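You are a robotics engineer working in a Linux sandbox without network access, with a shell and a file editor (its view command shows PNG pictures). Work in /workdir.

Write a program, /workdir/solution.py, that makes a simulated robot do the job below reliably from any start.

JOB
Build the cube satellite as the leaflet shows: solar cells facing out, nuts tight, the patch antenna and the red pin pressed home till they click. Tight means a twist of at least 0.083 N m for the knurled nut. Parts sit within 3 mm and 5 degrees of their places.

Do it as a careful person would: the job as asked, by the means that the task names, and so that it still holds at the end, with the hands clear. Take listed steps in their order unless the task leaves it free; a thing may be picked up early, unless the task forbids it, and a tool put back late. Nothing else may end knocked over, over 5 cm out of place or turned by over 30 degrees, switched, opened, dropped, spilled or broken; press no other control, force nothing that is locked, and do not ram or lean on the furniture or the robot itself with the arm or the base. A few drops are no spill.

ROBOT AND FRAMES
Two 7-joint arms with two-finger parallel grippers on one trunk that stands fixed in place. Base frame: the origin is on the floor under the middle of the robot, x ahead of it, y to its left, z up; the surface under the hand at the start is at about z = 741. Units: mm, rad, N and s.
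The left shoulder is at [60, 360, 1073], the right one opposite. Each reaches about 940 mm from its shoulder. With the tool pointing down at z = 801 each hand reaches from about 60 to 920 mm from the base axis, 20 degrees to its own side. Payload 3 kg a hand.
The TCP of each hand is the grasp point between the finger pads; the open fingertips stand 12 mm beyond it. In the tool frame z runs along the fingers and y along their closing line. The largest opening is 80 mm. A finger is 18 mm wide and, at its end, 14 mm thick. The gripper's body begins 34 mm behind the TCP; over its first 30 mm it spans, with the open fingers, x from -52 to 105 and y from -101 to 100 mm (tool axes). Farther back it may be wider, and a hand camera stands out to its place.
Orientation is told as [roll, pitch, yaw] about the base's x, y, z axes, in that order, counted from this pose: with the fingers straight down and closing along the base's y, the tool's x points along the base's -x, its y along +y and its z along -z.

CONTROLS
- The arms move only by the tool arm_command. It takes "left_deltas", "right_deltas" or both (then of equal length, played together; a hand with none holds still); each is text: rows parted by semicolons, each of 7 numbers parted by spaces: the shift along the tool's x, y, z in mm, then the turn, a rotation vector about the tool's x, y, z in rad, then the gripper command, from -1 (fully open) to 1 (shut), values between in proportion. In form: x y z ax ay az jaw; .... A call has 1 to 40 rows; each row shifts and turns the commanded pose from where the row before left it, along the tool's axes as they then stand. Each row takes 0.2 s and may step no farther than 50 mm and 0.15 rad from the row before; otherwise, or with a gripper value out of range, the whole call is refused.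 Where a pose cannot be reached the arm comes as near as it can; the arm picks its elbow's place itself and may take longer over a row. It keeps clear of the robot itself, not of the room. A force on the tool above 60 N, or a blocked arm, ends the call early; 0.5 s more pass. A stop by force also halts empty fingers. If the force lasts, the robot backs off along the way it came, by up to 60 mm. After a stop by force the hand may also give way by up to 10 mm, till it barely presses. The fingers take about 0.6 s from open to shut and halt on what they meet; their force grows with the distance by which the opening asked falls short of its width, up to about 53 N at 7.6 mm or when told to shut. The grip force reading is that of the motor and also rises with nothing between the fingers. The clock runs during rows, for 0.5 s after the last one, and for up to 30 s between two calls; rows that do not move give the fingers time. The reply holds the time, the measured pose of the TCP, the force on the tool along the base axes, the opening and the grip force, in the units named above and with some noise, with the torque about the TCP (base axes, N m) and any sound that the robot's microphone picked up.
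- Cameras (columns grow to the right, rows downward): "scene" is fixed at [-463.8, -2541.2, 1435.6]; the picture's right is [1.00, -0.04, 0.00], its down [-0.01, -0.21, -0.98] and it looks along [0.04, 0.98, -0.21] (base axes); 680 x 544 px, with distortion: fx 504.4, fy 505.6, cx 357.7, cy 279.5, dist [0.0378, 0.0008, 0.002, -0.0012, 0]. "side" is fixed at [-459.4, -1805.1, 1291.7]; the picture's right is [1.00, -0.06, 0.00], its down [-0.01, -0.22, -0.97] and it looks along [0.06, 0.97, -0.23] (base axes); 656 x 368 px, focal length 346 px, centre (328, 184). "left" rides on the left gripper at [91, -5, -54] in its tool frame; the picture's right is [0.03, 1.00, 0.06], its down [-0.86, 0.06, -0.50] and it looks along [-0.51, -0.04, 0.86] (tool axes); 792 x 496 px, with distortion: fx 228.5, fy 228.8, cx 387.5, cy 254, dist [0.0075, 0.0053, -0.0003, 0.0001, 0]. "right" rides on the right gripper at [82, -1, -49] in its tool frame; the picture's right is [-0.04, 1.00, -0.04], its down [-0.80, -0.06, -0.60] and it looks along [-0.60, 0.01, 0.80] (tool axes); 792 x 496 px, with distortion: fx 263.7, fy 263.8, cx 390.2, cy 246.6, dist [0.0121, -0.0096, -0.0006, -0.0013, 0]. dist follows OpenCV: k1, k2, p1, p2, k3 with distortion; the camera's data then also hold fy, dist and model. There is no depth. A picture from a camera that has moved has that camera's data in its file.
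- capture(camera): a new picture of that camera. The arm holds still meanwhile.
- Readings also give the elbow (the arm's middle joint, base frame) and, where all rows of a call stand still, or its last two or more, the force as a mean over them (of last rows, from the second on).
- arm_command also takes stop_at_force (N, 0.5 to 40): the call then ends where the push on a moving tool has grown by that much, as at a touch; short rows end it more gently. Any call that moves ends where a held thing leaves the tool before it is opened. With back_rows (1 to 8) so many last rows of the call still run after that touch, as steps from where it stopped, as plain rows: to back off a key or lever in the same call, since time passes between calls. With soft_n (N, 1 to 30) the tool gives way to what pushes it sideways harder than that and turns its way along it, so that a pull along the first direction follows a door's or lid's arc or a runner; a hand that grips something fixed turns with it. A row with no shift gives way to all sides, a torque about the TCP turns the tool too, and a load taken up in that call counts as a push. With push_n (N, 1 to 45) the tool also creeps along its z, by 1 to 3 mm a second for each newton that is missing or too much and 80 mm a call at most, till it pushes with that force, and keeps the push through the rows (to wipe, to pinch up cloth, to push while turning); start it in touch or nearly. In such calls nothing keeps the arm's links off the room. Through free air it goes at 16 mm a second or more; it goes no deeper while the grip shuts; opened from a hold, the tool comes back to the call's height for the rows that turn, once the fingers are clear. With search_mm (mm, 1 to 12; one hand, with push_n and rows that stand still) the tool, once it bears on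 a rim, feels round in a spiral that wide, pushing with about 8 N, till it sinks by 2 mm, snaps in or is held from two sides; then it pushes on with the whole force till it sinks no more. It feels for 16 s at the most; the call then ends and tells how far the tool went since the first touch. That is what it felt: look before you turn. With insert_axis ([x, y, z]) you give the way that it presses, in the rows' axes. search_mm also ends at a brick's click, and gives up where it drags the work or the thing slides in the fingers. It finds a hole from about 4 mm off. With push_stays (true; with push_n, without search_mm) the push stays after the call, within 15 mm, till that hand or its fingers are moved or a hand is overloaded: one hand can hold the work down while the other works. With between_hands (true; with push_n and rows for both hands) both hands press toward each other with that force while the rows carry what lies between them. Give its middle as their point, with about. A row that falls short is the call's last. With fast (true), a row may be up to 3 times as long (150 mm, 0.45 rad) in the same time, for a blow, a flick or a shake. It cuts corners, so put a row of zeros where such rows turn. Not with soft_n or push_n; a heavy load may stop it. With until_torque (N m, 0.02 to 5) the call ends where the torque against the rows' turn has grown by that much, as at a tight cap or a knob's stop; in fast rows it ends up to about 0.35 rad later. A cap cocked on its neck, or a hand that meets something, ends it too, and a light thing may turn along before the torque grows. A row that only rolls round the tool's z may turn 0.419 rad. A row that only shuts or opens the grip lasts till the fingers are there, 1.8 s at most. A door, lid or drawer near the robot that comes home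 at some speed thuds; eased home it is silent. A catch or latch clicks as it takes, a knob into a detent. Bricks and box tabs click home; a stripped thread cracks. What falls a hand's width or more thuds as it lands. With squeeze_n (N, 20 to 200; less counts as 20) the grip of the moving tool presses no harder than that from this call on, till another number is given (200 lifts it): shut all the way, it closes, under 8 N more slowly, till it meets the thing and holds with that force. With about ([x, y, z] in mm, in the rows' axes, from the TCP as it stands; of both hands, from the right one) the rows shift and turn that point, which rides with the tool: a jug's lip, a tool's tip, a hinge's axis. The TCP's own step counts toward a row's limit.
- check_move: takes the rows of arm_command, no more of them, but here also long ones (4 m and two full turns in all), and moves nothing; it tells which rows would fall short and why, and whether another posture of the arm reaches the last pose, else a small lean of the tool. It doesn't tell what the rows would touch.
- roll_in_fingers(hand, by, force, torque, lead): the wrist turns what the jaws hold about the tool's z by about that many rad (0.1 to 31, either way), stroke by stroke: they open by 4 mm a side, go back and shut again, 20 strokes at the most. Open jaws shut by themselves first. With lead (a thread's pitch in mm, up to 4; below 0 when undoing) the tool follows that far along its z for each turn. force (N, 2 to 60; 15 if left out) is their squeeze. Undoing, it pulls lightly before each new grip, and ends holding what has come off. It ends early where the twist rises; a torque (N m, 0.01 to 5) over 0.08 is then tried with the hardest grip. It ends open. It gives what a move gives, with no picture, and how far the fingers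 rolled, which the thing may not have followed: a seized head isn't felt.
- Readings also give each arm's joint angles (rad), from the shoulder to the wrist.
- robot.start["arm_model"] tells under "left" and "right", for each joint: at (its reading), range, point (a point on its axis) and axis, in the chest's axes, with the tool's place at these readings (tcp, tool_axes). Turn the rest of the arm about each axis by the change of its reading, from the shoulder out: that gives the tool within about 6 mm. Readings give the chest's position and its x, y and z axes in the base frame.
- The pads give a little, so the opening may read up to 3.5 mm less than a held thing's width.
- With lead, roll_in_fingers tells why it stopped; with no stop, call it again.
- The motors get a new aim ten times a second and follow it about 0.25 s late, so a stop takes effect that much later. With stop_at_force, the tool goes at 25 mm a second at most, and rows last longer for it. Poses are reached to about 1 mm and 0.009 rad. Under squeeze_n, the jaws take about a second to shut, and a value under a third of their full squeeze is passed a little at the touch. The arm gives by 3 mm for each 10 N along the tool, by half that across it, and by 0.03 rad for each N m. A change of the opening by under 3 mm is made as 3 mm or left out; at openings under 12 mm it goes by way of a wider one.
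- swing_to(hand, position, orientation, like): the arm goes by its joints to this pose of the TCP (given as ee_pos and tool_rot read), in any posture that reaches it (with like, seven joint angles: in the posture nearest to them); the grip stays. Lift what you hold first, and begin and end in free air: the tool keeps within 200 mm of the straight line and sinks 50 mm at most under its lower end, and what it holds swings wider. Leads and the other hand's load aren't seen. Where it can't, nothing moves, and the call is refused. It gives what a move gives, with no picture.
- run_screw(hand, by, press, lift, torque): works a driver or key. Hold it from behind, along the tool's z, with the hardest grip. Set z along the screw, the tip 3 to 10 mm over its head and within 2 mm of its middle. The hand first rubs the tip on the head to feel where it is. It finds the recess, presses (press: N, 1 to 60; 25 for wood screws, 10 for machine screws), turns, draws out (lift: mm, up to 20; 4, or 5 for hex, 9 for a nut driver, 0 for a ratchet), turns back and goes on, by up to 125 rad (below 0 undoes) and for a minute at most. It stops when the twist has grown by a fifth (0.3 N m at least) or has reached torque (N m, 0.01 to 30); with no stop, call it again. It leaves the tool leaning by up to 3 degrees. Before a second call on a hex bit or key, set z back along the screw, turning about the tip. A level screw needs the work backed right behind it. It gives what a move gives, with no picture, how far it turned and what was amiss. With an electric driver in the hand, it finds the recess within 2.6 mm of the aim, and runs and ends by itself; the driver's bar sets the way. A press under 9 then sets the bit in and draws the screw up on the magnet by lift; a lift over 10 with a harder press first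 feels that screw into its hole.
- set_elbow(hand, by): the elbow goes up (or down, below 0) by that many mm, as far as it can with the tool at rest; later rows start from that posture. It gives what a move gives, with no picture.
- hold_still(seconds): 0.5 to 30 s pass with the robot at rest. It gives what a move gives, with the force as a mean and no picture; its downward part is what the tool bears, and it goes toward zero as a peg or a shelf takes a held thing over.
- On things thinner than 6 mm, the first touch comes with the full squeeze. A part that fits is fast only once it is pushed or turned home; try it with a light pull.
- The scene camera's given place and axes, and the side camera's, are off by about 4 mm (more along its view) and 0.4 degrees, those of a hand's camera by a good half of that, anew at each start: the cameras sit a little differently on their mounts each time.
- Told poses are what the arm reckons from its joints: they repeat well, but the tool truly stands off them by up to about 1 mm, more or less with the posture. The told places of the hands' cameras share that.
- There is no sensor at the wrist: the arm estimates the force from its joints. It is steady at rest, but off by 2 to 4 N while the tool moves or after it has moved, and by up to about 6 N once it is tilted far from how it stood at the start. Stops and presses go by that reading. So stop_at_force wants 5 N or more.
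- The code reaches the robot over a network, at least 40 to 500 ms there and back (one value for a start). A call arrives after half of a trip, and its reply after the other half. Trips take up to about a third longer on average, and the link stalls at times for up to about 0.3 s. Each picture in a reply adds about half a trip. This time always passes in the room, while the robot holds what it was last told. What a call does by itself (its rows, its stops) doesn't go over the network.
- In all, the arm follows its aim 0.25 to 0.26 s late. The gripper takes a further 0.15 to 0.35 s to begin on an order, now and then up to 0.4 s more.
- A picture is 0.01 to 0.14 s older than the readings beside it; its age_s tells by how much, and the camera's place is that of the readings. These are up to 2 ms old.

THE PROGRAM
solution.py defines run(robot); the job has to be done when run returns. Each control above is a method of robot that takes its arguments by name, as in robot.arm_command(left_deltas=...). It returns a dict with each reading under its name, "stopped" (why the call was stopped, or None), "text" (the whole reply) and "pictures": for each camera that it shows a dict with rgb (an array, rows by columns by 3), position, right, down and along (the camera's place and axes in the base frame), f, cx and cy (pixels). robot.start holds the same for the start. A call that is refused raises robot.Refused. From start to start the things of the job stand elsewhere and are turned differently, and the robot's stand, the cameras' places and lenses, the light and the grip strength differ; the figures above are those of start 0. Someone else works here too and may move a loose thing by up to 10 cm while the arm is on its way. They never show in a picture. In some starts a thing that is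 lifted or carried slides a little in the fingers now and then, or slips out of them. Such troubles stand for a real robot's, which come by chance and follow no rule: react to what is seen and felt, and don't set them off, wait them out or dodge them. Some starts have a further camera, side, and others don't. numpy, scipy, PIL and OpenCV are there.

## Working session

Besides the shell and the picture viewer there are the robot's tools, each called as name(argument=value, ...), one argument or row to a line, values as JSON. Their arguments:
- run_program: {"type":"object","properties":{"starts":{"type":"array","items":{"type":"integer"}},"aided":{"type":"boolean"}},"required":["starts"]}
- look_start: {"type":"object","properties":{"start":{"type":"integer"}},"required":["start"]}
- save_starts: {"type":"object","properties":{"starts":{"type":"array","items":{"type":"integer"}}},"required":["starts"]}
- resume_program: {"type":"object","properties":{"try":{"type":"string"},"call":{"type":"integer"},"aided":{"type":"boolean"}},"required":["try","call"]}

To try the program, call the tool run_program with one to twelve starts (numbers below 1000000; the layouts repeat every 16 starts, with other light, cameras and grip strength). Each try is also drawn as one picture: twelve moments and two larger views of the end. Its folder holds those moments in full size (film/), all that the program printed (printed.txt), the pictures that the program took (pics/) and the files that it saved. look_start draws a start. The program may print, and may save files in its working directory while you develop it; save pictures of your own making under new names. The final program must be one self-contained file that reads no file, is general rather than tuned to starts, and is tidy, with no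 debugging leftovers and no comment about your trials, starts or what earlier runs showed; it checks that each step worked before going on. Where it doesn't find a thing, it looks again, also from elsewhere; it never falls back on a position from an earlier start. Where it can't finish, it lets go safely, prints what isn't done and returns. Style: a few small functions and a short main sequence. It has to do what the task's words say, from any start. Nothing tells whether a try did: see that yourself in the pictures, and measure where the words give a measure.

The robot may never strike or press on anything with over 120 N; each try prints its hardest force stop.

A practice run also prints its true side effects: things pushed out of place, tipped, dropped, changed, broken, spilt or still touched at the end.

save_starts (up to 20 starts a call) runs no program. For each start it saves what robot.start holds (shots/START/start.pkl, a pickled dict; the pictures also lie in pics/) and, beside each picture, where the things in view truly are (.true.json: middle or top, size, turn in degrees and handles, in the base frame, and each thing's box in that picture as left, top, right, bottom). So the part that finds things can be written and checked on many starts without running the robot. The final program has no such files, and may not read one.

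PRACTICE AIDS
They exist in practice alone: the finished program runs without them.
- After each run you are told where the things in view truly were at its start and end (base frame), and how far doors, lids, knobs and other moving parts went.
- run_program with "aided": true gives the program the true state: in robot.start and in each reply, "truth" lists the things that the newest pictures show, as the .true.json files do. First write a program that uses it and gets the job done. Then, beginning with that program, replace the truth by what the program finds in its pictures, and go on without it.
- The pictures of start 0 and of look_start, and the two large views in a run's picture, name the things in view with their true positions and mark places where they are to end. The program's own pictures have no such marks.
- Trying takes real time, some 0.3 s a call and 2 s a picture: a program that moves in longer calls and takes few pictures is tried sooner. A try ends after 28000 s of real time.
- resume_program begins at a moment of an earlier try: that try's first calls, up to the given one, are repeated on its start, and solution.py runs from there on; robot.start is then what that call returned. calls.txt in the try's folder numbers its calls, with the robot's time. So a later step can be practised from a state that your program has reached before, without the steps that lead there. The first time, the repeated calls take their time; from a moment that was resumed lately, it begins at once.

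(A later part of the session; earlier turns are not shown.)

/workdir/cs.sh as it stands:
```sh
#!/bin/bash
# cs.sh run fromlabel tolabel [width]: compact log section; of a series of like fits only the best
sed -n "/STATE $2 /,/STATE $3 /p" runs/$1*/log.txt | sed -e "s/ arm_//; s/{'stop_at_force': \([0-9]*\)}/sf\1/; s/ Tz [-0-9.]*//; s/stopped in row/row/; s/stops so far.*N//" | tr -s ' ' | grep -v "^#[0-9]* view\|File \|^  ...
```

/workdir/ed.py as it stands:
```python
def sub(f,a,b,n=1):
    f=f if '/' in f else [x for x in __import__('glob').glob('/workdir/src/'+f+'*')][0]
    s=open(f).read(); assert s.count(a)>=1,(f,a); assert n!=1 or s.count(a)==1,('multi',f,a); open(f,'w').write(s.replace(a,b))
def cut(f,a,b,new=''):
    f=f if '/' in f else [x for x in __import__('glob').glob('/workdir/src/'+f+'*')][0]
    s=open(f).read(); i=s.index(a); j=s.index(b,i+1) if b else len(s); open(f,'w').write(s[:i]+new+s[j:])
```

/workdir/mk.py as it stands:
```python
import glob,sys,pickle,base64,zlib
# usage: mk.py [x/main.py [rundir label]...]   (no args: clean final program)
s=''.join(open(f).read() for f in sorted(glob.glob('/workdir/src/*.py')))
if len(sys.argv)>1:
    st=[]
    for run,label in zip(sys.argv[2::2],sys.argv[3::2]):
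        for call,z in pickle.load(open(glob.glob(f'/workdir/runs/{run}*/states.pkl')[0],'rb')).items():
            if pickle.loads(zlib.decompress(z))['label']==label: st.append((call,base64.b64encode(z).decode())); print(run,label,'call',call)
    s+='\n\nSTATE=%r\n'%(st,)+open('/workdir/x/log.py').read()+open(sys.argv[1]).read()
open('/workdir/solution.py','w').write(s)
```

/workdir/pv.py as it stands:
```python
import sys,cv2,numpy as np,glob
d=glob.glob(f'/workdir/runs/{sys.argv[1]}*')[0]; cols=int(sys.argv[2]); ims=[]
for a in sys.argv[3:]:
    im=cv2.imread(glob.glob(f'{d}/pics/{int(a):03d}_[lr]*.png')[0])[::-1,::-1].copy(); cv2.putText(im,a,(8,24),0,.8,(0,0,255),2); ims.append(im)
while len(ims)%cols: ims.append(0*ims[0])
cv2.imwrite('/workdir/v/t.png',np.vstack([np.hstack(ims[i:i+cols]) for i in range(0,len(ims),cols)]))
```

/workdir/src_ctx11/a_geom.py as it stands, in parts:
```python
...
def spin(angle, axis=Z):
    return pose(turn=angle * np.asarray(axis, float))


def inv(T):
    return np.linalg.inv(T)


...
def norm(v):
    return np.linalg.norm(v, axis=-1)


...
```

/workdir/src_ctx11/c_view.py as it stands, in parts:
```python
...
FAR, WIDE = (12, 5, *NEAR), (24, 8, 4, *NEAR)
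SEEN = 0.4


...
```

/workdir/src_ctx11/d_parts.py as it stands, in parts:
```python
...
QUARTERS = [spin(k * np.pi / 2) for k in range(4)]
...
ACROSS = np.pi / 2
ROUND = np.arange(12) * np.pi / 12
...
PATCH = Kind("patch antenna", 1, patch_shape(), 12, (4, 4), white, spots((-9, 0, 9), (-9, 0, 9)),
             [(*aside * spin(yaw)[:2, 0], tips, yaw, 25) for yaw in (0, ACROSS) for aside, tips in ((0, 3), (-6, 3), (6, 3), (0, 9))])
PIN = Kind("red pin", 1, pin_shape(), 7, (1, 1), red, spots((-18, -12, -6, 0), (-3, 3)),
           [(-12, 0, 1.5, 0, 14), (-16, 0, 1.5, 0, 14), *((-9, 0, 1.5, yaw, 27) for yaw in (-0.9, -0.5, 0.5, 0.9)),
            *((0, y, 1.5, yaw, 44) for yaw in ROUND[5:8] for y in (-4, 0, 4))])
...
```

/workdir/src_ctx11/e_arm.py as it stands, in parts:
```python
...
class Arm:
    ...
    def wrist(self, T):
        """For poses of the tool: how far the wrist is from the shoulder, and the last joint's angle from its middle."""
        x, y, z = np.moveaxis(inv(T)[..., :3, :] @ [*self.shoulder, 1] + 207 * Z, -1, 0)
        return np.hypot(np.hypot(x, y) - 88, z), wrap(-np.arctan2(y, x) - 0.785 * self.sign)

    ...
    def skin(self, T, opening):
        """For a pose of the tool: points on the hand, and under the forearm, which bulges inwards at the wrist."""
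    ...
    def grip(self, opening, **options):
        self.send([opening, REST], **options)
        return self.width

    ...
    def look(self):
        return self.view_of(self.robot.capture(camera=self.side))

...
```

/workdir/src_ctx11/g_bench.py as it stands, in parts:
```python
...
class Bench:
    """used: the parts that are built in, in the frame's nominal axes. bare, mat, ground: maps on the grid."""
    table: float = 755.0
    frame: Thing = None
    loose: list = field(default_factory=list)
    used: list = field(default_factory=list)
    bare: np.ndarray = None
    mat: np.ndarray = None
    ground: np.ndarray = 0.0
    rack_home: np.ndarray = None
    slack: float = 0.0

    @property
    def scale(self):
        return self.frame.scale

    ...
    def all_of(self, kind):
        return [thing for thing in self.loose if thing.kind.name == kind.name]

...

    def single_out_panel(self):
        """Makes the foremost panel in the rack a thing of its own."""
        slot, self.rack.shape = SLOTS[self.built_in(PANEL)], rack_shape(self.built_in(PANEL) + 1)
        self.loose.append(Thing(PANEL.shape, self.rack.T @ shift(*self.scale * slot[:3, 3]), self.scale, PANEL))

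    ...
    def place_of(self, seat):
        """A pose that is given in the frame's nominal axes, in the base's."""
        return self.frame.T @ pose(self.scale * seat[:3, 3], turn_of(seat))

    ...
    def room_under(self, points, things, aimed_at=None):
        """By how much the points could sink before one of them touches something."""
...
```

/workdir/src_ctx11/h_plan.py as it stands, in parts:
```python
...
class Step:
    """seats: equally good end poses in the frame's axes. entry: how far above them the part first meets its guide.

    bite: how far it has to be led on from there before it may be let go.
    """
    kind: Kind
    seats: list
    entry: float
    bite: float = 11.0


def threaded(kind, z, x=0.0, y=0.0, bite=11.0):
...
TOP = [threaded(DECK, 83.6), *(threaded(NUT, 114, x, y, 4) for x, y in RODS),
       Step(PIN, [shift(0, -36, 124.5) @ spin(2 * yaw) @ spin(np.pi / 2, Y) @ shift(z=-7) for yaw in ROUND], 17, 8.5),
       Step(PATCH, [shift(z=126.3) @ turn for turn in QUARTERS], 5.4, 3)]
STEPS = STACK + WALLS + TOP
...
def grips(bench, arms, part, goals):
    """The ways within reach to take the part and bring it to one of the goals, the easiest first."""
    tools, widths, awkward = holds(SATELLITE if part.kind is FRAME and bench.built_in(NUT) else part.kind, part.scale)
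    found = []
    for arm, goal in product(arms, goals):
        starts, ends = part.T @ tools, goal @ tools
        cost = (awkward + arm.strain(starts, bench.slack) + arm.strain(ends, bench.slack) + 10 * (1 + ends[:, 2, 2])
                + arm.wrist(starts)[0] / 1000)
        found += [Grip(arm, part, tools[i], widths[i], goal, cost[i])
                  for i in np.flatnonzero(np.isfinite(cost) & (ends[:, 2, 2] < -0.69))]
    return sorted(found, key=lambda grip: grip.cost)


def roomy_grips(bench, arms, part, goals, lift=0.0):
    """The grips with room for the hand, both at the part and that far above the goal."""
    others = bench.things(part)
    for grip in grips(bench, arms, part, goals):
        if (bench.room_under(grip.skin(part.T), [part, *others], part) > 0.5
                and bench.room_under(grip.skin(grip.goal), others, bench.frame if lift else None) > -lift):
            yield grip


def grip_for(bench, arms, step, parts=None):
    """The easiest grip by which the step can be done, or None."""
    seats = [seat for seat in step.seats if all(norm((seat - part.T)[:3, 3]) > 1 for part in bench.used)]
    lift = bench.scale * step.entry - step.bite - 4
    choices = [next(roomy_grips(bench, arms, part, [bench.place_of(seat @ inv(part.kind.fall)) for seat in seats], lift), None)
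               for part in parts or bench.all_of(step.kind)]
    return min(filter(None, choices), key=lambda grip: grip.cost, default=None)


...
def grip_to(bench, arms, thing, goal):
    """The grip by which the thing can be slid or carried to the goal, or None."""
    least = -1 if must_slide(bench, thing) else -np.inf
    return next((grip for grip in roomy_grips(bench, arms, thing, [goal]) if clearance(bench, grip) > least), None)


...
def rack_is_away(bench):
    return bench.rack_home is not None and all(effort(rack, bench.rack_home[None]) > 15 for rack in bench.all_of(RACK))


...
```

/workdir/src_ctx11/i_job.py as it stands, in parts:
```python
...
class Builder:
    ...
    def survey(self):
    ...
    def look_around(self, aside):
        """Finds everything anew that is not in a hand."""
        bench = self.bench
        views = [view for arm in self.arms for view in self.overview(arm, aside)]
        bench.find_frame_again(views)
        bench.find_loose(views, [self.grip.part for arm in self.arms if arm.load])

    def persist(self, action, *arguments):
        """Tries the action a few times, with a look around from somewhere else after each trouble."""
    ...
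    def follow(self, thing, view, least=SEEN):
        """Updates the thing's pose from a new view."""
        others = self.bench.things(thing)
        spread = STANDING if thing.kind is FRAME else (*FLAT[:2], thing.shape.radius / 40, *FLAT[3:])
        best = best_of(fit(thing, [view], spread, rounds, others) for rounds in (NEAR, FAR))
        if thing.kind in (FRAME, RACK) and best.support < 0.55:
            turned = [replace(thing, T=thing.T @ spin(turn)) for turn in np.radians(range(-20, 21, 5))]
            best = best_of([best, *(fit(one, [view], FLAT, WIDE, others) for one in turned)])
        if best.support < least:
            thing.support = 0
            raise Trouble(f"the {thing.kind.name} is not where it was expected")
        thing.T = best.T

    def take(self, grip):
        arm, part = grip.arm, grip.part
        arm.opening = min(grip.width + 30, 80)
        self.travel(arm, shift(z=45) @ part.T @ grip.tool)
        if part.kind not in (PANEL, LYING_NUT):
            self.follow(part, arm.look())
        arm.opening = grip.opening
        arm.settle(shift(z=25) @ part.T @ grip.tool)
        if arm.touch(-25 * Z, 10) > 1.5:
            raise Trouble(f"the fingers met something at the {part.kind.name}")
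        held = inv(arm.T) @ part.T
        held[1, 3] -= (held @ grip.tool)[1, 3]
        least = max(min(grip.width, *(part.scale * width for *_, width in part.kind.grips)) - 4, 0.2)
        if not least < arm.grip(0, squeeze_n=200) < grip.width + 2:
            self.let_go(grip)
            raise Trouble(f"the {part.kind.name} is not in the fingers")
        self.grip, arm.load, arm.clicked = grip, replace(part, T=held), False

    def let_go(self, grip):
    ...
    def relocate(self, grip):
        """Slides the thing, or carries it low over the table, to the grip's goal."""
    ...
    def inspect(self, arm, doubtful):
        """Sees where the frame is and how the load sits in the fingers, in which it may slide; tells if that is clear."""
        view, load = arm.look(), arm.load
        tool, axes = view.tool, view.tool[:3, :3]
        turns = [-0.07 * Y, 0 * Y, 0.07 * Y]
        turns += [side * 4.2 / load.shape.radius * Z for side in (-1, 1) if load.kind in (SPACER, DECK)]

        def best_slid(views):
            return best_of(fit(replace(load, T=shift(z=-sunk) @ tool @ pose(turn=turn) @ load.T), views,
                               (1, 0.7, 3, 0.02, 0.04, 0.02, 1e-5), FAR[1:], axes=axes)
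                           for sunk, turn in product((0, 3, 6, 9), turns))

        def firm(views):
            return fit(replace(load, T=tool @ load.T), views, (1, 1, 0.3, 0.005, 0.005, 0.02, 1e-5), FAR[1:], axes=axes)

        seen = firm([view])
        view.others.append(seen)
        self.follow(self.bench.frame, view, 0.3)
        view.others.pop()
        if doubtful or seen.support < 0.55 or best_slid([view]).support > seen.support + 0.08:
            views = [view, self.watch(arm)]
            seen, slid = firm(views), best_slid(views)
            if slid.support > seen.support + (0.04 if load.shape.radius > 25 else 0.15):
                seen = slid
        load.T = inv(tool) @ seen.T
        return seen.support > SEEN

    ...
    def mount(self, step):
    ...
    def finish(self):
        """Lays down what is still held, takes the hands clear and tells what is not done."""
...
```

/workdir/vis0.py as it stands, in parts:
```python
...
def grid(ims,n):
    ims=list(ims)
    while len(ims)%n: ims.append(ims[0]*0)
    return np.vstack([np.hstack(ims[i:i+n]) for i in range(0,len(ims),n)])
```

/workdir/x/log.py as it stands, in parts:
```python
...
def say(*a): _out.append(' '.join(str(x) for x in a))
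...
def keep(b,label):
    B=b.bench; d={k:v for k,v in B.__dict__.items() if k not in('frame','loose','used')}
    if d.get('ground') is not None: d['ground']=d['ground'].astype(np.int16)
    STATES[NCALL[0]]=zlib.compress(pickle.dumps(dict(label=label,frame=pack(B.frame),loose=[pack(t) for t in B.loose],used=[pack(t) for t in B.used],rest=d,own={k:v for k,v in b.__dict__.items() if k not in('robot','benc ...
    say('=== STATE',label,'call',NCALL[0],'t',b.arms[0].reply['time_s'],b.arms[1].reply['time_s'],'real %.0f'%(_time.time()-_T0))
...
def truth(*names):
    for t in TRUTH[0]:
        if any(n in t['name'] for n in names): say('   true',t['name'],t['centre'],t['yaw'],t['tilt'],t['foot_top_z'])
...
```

```bash
cd /workdir; export OMP_NUM_THREADS=1; python3 - <<'E'
from ed import *
sub('d_',"""             [(*aside * spin(yaw)[:2, 0], tips, yaw, 25) for yaw in (0, ACROSS) for aside, tips in ((0, 3), (-6, 3), (6, 3), (0, 9))])""",
"""             [(*aside * spin(yaw)[:2, 0], 3, yaw, 25 * abs(spin(yaw)[:2, 0]).sum()) for yaw in ROUND for aside in (0, -6, 6)])""")
sub('h_','''    bite: how far it has to be led on from there before it may be let go.
''','''    bite: how far it has to be led on from there before it may be let go. widest: wider grips hold the part askew.
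''')
sub('h_',"""    bite: float = 11.0
""","""    bite: float = 11.0
    widest: float = np.inf
""")
sub('h_',"for turn in QUARTERS], 5.4, 3)]","for turn in QUARTERS], 5.4, 3, 27)]")
sub('h_',"def roomy_grips(bench, arms, part, goals, lift=0.0):","def roomy_grips(bench, arms, part, goals, lift=0.0, widest=np.inf):")
sub('h_',"        if (bench.room_under(grip.skin(part.T), [part, *others], part) > 0.5\n","        if (grip.width < part.scale * widest and bench.room_under(grip.skin(part.T), [part, *others], part) > 0.5\n")
sub('h_',"""    choices = [next(roomy_grips(bench, arms, part, [bench.place_of(seat @ inv(part.kind.fall)) for seat in seats], lift), None)
               for part in parts or bench.all_of(step.kind)]
""","""    choices = [next(roomy_grips(bench, arms, part, [bench.place_of(seat @ inv(part.kind.fall)) for seat in seats],
                                lift, step.widest), None) for part in parts or bench.all_of(step.kind)]
""")
sub('h_',"""                + arm.wrist(starts)[0] / 1000)
""","""                + arm.wrist(starts)[0] / 1000 + 8 * bench.times_missed(starts))
""")
sub('g_',"""    \"\"\"used: the parts that are built in, in the frame's nominal axes. bare, mat, ground: maps on the grid.\"\"\"
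""","""    \"\"\"used: the parts that are built in, in the frame's nominal axes. missed: the tool's poses in grips that failed.

    bare, mat, ground: maps on the grid.
    \"\"\"
""")
sub('g_',"""    used: list = field(default_factory=list)
""","""    used: list = field(default_factory=list)
    missed: list = field(default_factory=list)
""")
sub('g_',"""    def single_out_panel(self):""","""    def times_missed(self, tools):
        return sum((norm((tools - T)[:, :3, 3]) < 8) & (abs(tools - T)[:, :3, :3].max((1, 2)) < 0.35) for T in self.missed)

    def single_out_panel(self):""")
sub('i_',"""        arm.opening = min(grip.width + 30, 80)
""","""        arm.opening = min(grip.width + 30, 80)
        self.bench.missed.append(part.T @ grip.tool)
""")
sub('i_',"""            self.follow(part, arm.look())
        arm.opening = grip.opening""","""            self.follow(part, arm.look())
        arm.opening = grip.opening""")
sub('i_',"""        self.grip, arm.load, arm.clicked = grip, replace(part, T=held), False
""","""        self.bench.missed.pop()
        self.grip, arm.load, arm.clicked = grip, replace(part, T=held), False
""")
sub('i_',"        if best.support < least:\n","        if best.support < least - 0.1 * (thing.kind is PIN):\n")
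E
./cs.sh 040_start81 step14 step15 170 | head -12; grep -h -B4 "PRINT.*\(spacer bar\|battery board\|knurled nut\) is not where" runs/03[89]*/log.txt runs/040*/log.txt | grep "follow\|PRINT" | tr -s ' ' | cut -c1-130 | grep -v PRINT | awk 'NR%2==0'
```

```text
=== STATE step14 call 323 t 754.1 763.0 real 1165
#324 r [ 667.3 5.3 1000. ] F [ 0.2 0.1 -0.5] w 46.1 0.1 q0.7,0.9 
#325 r [ 418.3 -479.2 1080.3] F [ 1. 1.1 -0.5] w 46.1 0.0 q-0.6,0.6 
#326 r [ 711.5 -290.1 819. ] F [-1.1 -0.6 0.1] w 46.1 0.0 q0.8,0.7 
 fit 412 follow knurled nut [69] sup 0.02 at [ 714.23 -287.69 753.2 ] 0.0 moved [2.05 2.49 0. ] [-0. 0. 0.01]
PRINT Trouble: the knurled nut is not where it was expected
#328 r [ 711.5 -291.6 1000.7] F [ 0.5 0.1 -0.8] w 46.1 0.1 q0.5,0.9 
#329 r [ 420.9 -480.5 1079.2] F [0.8 0.7 0.3] w 46.1 0.1 q-0.6,0.6 
#330 l [700.4 377.7 992.9] F [0.7 0.1 3.1] w 80.0 0.1 q0.6,-0.2 
#332 l [ 696.2 97. 1012.5] F [-0.8 -0.8 1.4] w 80.0 0.0 q0.7,-0.0 
#334 l [ 419.2 480. 1080.2] F [ 1.3 -0.2 3.2] w 80.0 0.0 q-0.6,-0.4 
#335 r [ 713.3 -312.7 988.2] F [-0.6 0.8 1.3] w 46.1 0.1 q0.8,0.8 
 fit 48 follow battery board [24] sup 0.27 at [ 844.36 -327.66 748.36] 171.5 moved [ 1.14 -0.81 0.12] [ 0. -0. -0.16]
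 fit 50 follow battery board [29] sup 0.36 at [ 844.8 -327.4 748.3] 171.2 moved [ 0.69 -0.84 0.11] [ 0. 0. -0.21]
 fit 392 follow knurled nut [78] sup 0.02 at [ 799.17 -332.37 736.2 ] 0.1 moved [-4.61 -1.35 -0.01] [ 0. -0. 0.]
 fit 413 follow knurled nut [65] sup 0.06 at [ 757.83 -331.84 753.81] 0.0 moved [-3.67 0.2 -0. ] [ 0. -0. 0.05]
 fit 13 follow battery board [20] sup 0.12 at [730.53 300.87 736.09] 98.5 moved [ 2.45 3.47 -0.09] [-0. 0. -2.45]
 fit 151 follow spacer bar [55] sup 0.01 at [ 770.04 -578.63 738.44] 94.0 moved [ 2.1 -0.17 0.01] [-0. 0. -0.69]
 fit 533 follow knurled nut [103] sup 0.19 at [ 625.21 -525.76 754.28] 0.3 moved [2.34 4.31 4.59] [-0.99 0. 0.5 ]
 fit 166 follow spacer bar [56] sup 0.02 at [ 886.45 -390.19 740.22] 170.3 moved [2.8 1.04 0.06] [-0. 0. -0.84]
 fit 412 follow knurled nut [69] sup 0.02 at [ 714.23 -287.69 753.2 ] 0.0 moved [2.05 2.49 0. ] [-0. 0. 0.01]
 fit 493 follow knurled nut [100] sup 0.27 at [763.91 569.34 762.86] -135.2 moved [ 2.16 -3.87 4.23] [ 0.41 0. -0.21]
 fit 121 follow spacer bar [50] sup 0.27 at [ 847.28 -289.57 753.36] 1.2 moved [ 9.98 -5.15 -0.12] [ 0. 0. -0.17]
 fit 519 follow knurled nut [94] sup 0.24 at [ 626.18 -280.36 765.09] -0.8 moved [ 2.8 -0.35 5.51] [ 0.57 0. -0.29]
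```

```bash
cd /workdir; export OMP_NUM_THREADS=1; python3 - <<'E'
from ed import *
sub('i_',"        if best.support < least - 0.1 * (thing.kind is PIN):\n","        if best.support < least:\n")
sub('i_',"""            self.follow(part, arm.look())
        arm.opening = grip.opening""","""            self.follow(part, arm.look(), GLIMPSED if part.kind is PIN else SEEN)
        arm.opening = grip.opening""")
sub('i_',"self.follow(self.bench.frame, view, 0.3)","self.follow(self.bench.frame, view, GLIMPSED)")
sub('c_',"SEEN = 0.4\n","SEEN, GLIMPSED = 0.4, 0.3\n")
sub('h_',"8 * bench.times_missed","4 * bench.times_missed")
E
cat x/log.py; cat u8.py
```

```text
# ---- development wrapper: logs calls, views and fits; saves/restores state for resume
import pickle,base64,zlib,traceback,sys,time as _time
np.set_printoptions(suppress=True,precision=2,linewidth=200)
KINDS={k.name:k for k in(FRAME,PANEL,*LOOSE_KINDS)}|dict(enumerate(FALLEN))
LOG={'views':[],'fits':[]}; _out=[]; NCALL=[0]; TRUTH=[[]]
def say(*a): _out.append(' '.join(str(x) for x in a))
class Spy:
    def __init__(s,r): s.r=r; s.start=r.start; s.Refused=r.Refused
    def __getattr__(s,name):
        def call(**kw):
            r=getattr(s.r,name)(**kw); NCALL[0]+=1; s.last=r
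            if r.get('truth'): TRUTH[0]=r['truth']
            if name!='capture':
                side=kw.get('hand') or('left' if 'left_deltas' in kw else 'right'); o={k:v for k,v in kw.items() if 'deltas' not in k and k!='hand'}
                extra=[l for l in r['text'].split('\n') if l and not l.startswith(('left_','right_','time_s','chest','truth','left joints allow','right joints allow'))]
                say('#%d'%NCALL[0],side[0],name[:4],o or '',np.array(r[side+'_ee_pos']),'F',np.array(r[side+'_wrist_force']),'Tz',r[side+'_ft_torque'][2],'w',r[side+'_gripper_width'],r[side+'_finger_force'],'q%.1f,%.1f'%tuple(r[side+'_joint angles'][1:3]),' | '.join(extra)[:400].replace('the force on the tool changed by as much as was asked; the commanded pose now lies on the row\'s line, as far along as the tool got','FORCE'))
            return r
        return call
_view_of=Arm.view_of
def view_of(self,reply):
    v=_view_of(self,reply); v.id=len(LOG['views']); p=dict(reply['pictures'][self.side]); p['rgb']=cv2.imencode('.jpg',np.ascontiguousarray(p['rgb'][...,::-1]),[cv2.IMWRITE_JPEG_QUALITY,96,cv2.IMWRITE_JPEG_SAMPLING_FACTOR,cv2.IMWRITE_JPEG_SAMPLING_FACTOR_444])[1]
    LOG['views'].append(dict(pic=p,side=self.side,tool=v.tool,width=self.width,call=NCALL[0],truth=reply.get('truth'),lens=self.lens)); say('#%d'%NCALL[0],'view',v.id,self.side); return v
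Arm.view_of=view_of
_fit=fit
def pack(t): return dict(kind=FALLEN.index(t.kind) if t.kind in FALLEN else t.kind.name if t.kind else None,T=t.T.copy(),scale=t.scale,support=t.support,shape=None if t.kind and t.shape is t.kind.shape else(t.shape.edges,t.shape.boxes))
def unpack(d):
    k=KINDS.get(d['kind']); s=Shape()
    if d['shape'] is None: s=k.shape
    else: s.edges,s.boxes=d['shape']
    return Thing(s,d['T'],d['scale'],k,d['support'])
def fit(thing,views,*a,**kw):
    r=_fit(thing,views,*a,**kw); f=sys._getframe(1)
    while f.f_code.co_name.startswith(('<','best_of')): f=f.f_back
    who=f.f_code.co_name
    if not who.startswith(('find','sightings')):
        e=inv(thing.T)@r.T; LOG['fits'].append(dict(who=who,given=pack(thing),thing=pack(r),views=[v.id for v in views],others=[pack(t) for t in views[-1].others[1:]]))
        say('   fit',len(LOG['fits'])-1,who,r.kind.name if r.kind else '',[v.id for v in views],'sup %.2f'%r.support,'at',r.T[:3,3],'%.1f'%np.degrees(yaw_of(r.T)),'moved',e[:3,3],np.degrees(turn_of(e)))
    return r
Arm.call_number=NCALL
STATES={}
def keep(b,label):
    B=b.bench; d={k:v for k,v in B.__dict__.items() if k not in('frame','loose','used')}
    if d.get('ground') is not None: d['ground']=d['ground'].astype(np.int16)
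    STATES[NCALL[0]]=zlib.compress(pickle.dumps(dict(label=label,frame=pack(B.frame),loose=[pack(t) for t in B.loose],used=[pack(t) for t in B.used],rest=d,own={k:v for k,v in b.__dict__.items() if k not in('robot','bench','arms','grip')},arms=[{k:getattr(a,k) for k in('lens','aim','mount','opening')} for a in b.arms])))
    say('=== STATE',label,'call',NCALL[0],'t',b.arms[0].reply['time_s'],b.arms[1].reply['time_s'],'real %.0f'%(_time.time()-_T0))
def begin(robot):
    robot=Spy(robot)
    if not STATE: return Builder(robot)
    NCALL[0],s=min(((c,pickle.loads(zlib.decompress(base64.b64decode(z)))) for c,z in STATE),key=lambda x:sum(norm(a['aim'][:3,3]-robot.start[k+'_ee_pos']) for a,k in zip(x[1]['arms'],('left','right'))))
    robot.start=dict(robot.start,pictures={k:dict(rgb=np.zeros((8,8,3),np.uint8),position=Z,right=X,down=Y,along=Z,f=1,cx=0,cy=0) for k in('left','right')})
    b=Builder(robot); B=b.bench; B.frame=unpack(s['frame']); B.table=B.frame.T[2,3]; B.__dict__.update(s['rest']); B.loose=[unpack(t) for t in s['loose']]; B.used=[Thing(KINDS[k].shape,np.eye(4),1,KINDS[k]) if isinstance(k,str) else unpack(k) for k in s['used']]; b.__dict__.update(s.get('own',{}))
    for a,d in zip(b.arms,s['arms']): a.__dict__.update(d)
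    return b
def truth(*names):
    for t in TRUTH[0]:
        if any(n in t['name'] for n in names): say('   true',t['name'],t['centre'],t['yaw'],t['tilt'],t['foot_top_z'])
_T0=_time.time()
def run(robot):
    try: main(begin(robot))
    except Exception: say(traceback.format_exc()[-900:]); _print(_out[-1][-200:])
    open('log.txt','w').write('\n'.join(_out)+'\n'); pickle.dump(LOG,open('log.pkl','wb')); pickle.dump(STATES,open('states.pkl','wb'))
from u3 import *
def one(run):
    cv2.setNumThreads(1); ok,row,im=play(state(run,'survey')); print(run[-2:],'L%d'%(int(run.split('start')[1])%16),row,flush=True); return im
if __name__=='__main__':
    from multiprocessing import Pool
    runs=sys.argv[1:] or ['029_start%d'%n for n in range(37,49)]+['030_start%d'%n for n in range(49,53)]+['037_start58']
    save('v/t.png',grid(Pool(2).map(one,runs,1),4))
```

```bash
cd /workdir; export OMP_NUM_THREADS=1; cat > x/m19.py <<'E'
Builder.screw_on=lambda b,n: None
_print=print
def print(*a): say('PRINT',*a)
def rough(b,k):
    B=b.bench
    for w in (30.6,34.2,35.4)[k%3:][:2]:
        part=B.all_of(PATCH)[0]
        if not grip_for(B,b.arms,TOP[-1]): return
        g=next((g for g in roomy_grips(B,b.arms,part,[part.T]) if abs(g.width/part.scale-w)<.3 and (norm(g.tool[:2,3])>4)==(k%2==0)),None)
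        if not g: continue
        say('ROUGH',w,g.tool[:3,3],g.tool[:3,2]); truth('patch')
        try: b.relocate(g)
        except Trouble as t: say('ROUGH trouble',t); b.look_around(10)
        truth('patch'); say('ROUGH end')
def main(b):
    B=b.bench; cam=b.robot.start['pictures']['left']['position']
    try:
        b.survey(); say('table',B.table,'size',B.scale*130,[a.lens[:3,3] for a in b.arms],[(t.kind.name[:4],int(100*t.support)) for t in B.loose]); keep(b,'survey')
        b.persist(b.arrange); keep(b,'arranged')
        if ROUGH: rough(b,int(cam[0]*10))
        for i,step in enumerate(STEPS):
            b.mount(step); truth(step.kind.name[-3:],'frame'); keep(b,'step%d'%i)
            if i==17 and rack_is_away(B) and not grip_to(B,b.arms,B.rack,B.rack_home): print('rack left'); continue
            with suppress(Failure): b.persist(b.put_rack_back)
        print('done'); _print('done')
    except (Trouble,Failure) as e: print('STOPPED',e); _print('STOPPED',e)
    b.finish()
ROUGH=True
E
time python3 u8.py 2>&1 | cut -c1-150; python3 mk.py x/m19.py
```

```text
38 L6 9s [712. 722.] >fra l3 >red r11 >fra l3 | ba:l5 co:l10 >red r2 re:l13 14s
37 L5 15s [657. 730.] >red r2 >rac r14 >fra l3 | ENDS sp:r4 <rac r4 re:r12 16s
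40 L8 14s [690. 710.] >red l2 >rac r12 >fra l4 | ENDS sp:r4 <rac r6 >red l4 re:r13 15s
39 L7 20s [686. 696.] >fra l3 >rac l14 >fra l3 | <rac r10 >red r4 re:r13 22s
42 L10 6s [662. 724.] >rac r12 >fra l3 | <rac r4 >rac r4 >red r11 re:r12 <<rac r4 7s
43 L11 16s [689. 729.] >rac r12 >fra l3 | ENDS sp:r5 <rac r4 >red l7 re:l13 >pat r1 19s
41 L9 31s [723. 692.] >fra r3 >rac r12 >fra l3 | <rac r5 >red l15 re:l13 34s
44 L12 23s [583. 736.] >spa r1 >fra l3 >rac r13 | <rac r5 re:r12 >pat r2 25s
46 L14 6s [724. 694.] >red r2 >rac r12 >fra l16 | <rac r4 >red r2 re:r13 7s
45 L13 30s [695. 705.] >fra r3 >red l11 >rac r12 >fra r3 | ENDS sp:r4 <rac r5 >red l5 re:r12 33s
47 L15 25s [694. 724.] >red l2 >fra r3 >rac r12 >fra l3 | ENDS sp:l9 <rac r5 re:l13 >pat l2 27s
49 L1 32s [705. 662.] >spa r1 >red l2 >fra r3 >rac r12 >fra r3 | ba:l11 <rac l8 re:l13 33s
50 L2 8s [688. 677.] >fra l6 | ba:l14 co:l4 re:l12 9s
51 L3 13s [649. 742.] >fra l3 >rac l12 >fra l3 | <rac r4 >red r2 re:r13 15s
48 L0 83s [677. 655.] >spa r4 >fra l4 >rac r12 >fra l3 | ba:l13 ENDS sp:r6 <rac r7 >red r3 re:r13 >pat r1 85s
52 L4 6s [617. 725.] >fra l3 >rac r14 | <rac r8 >red r2 re:r13 7s
58 L10 8s [675. 727.] >rac r12 >fra l3 | <rac r4 >rac r4 >red r12 re:r12 <<rac r4 9s
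real	3m13.367s
user	6m0.987s
sys	0m9.925s
```

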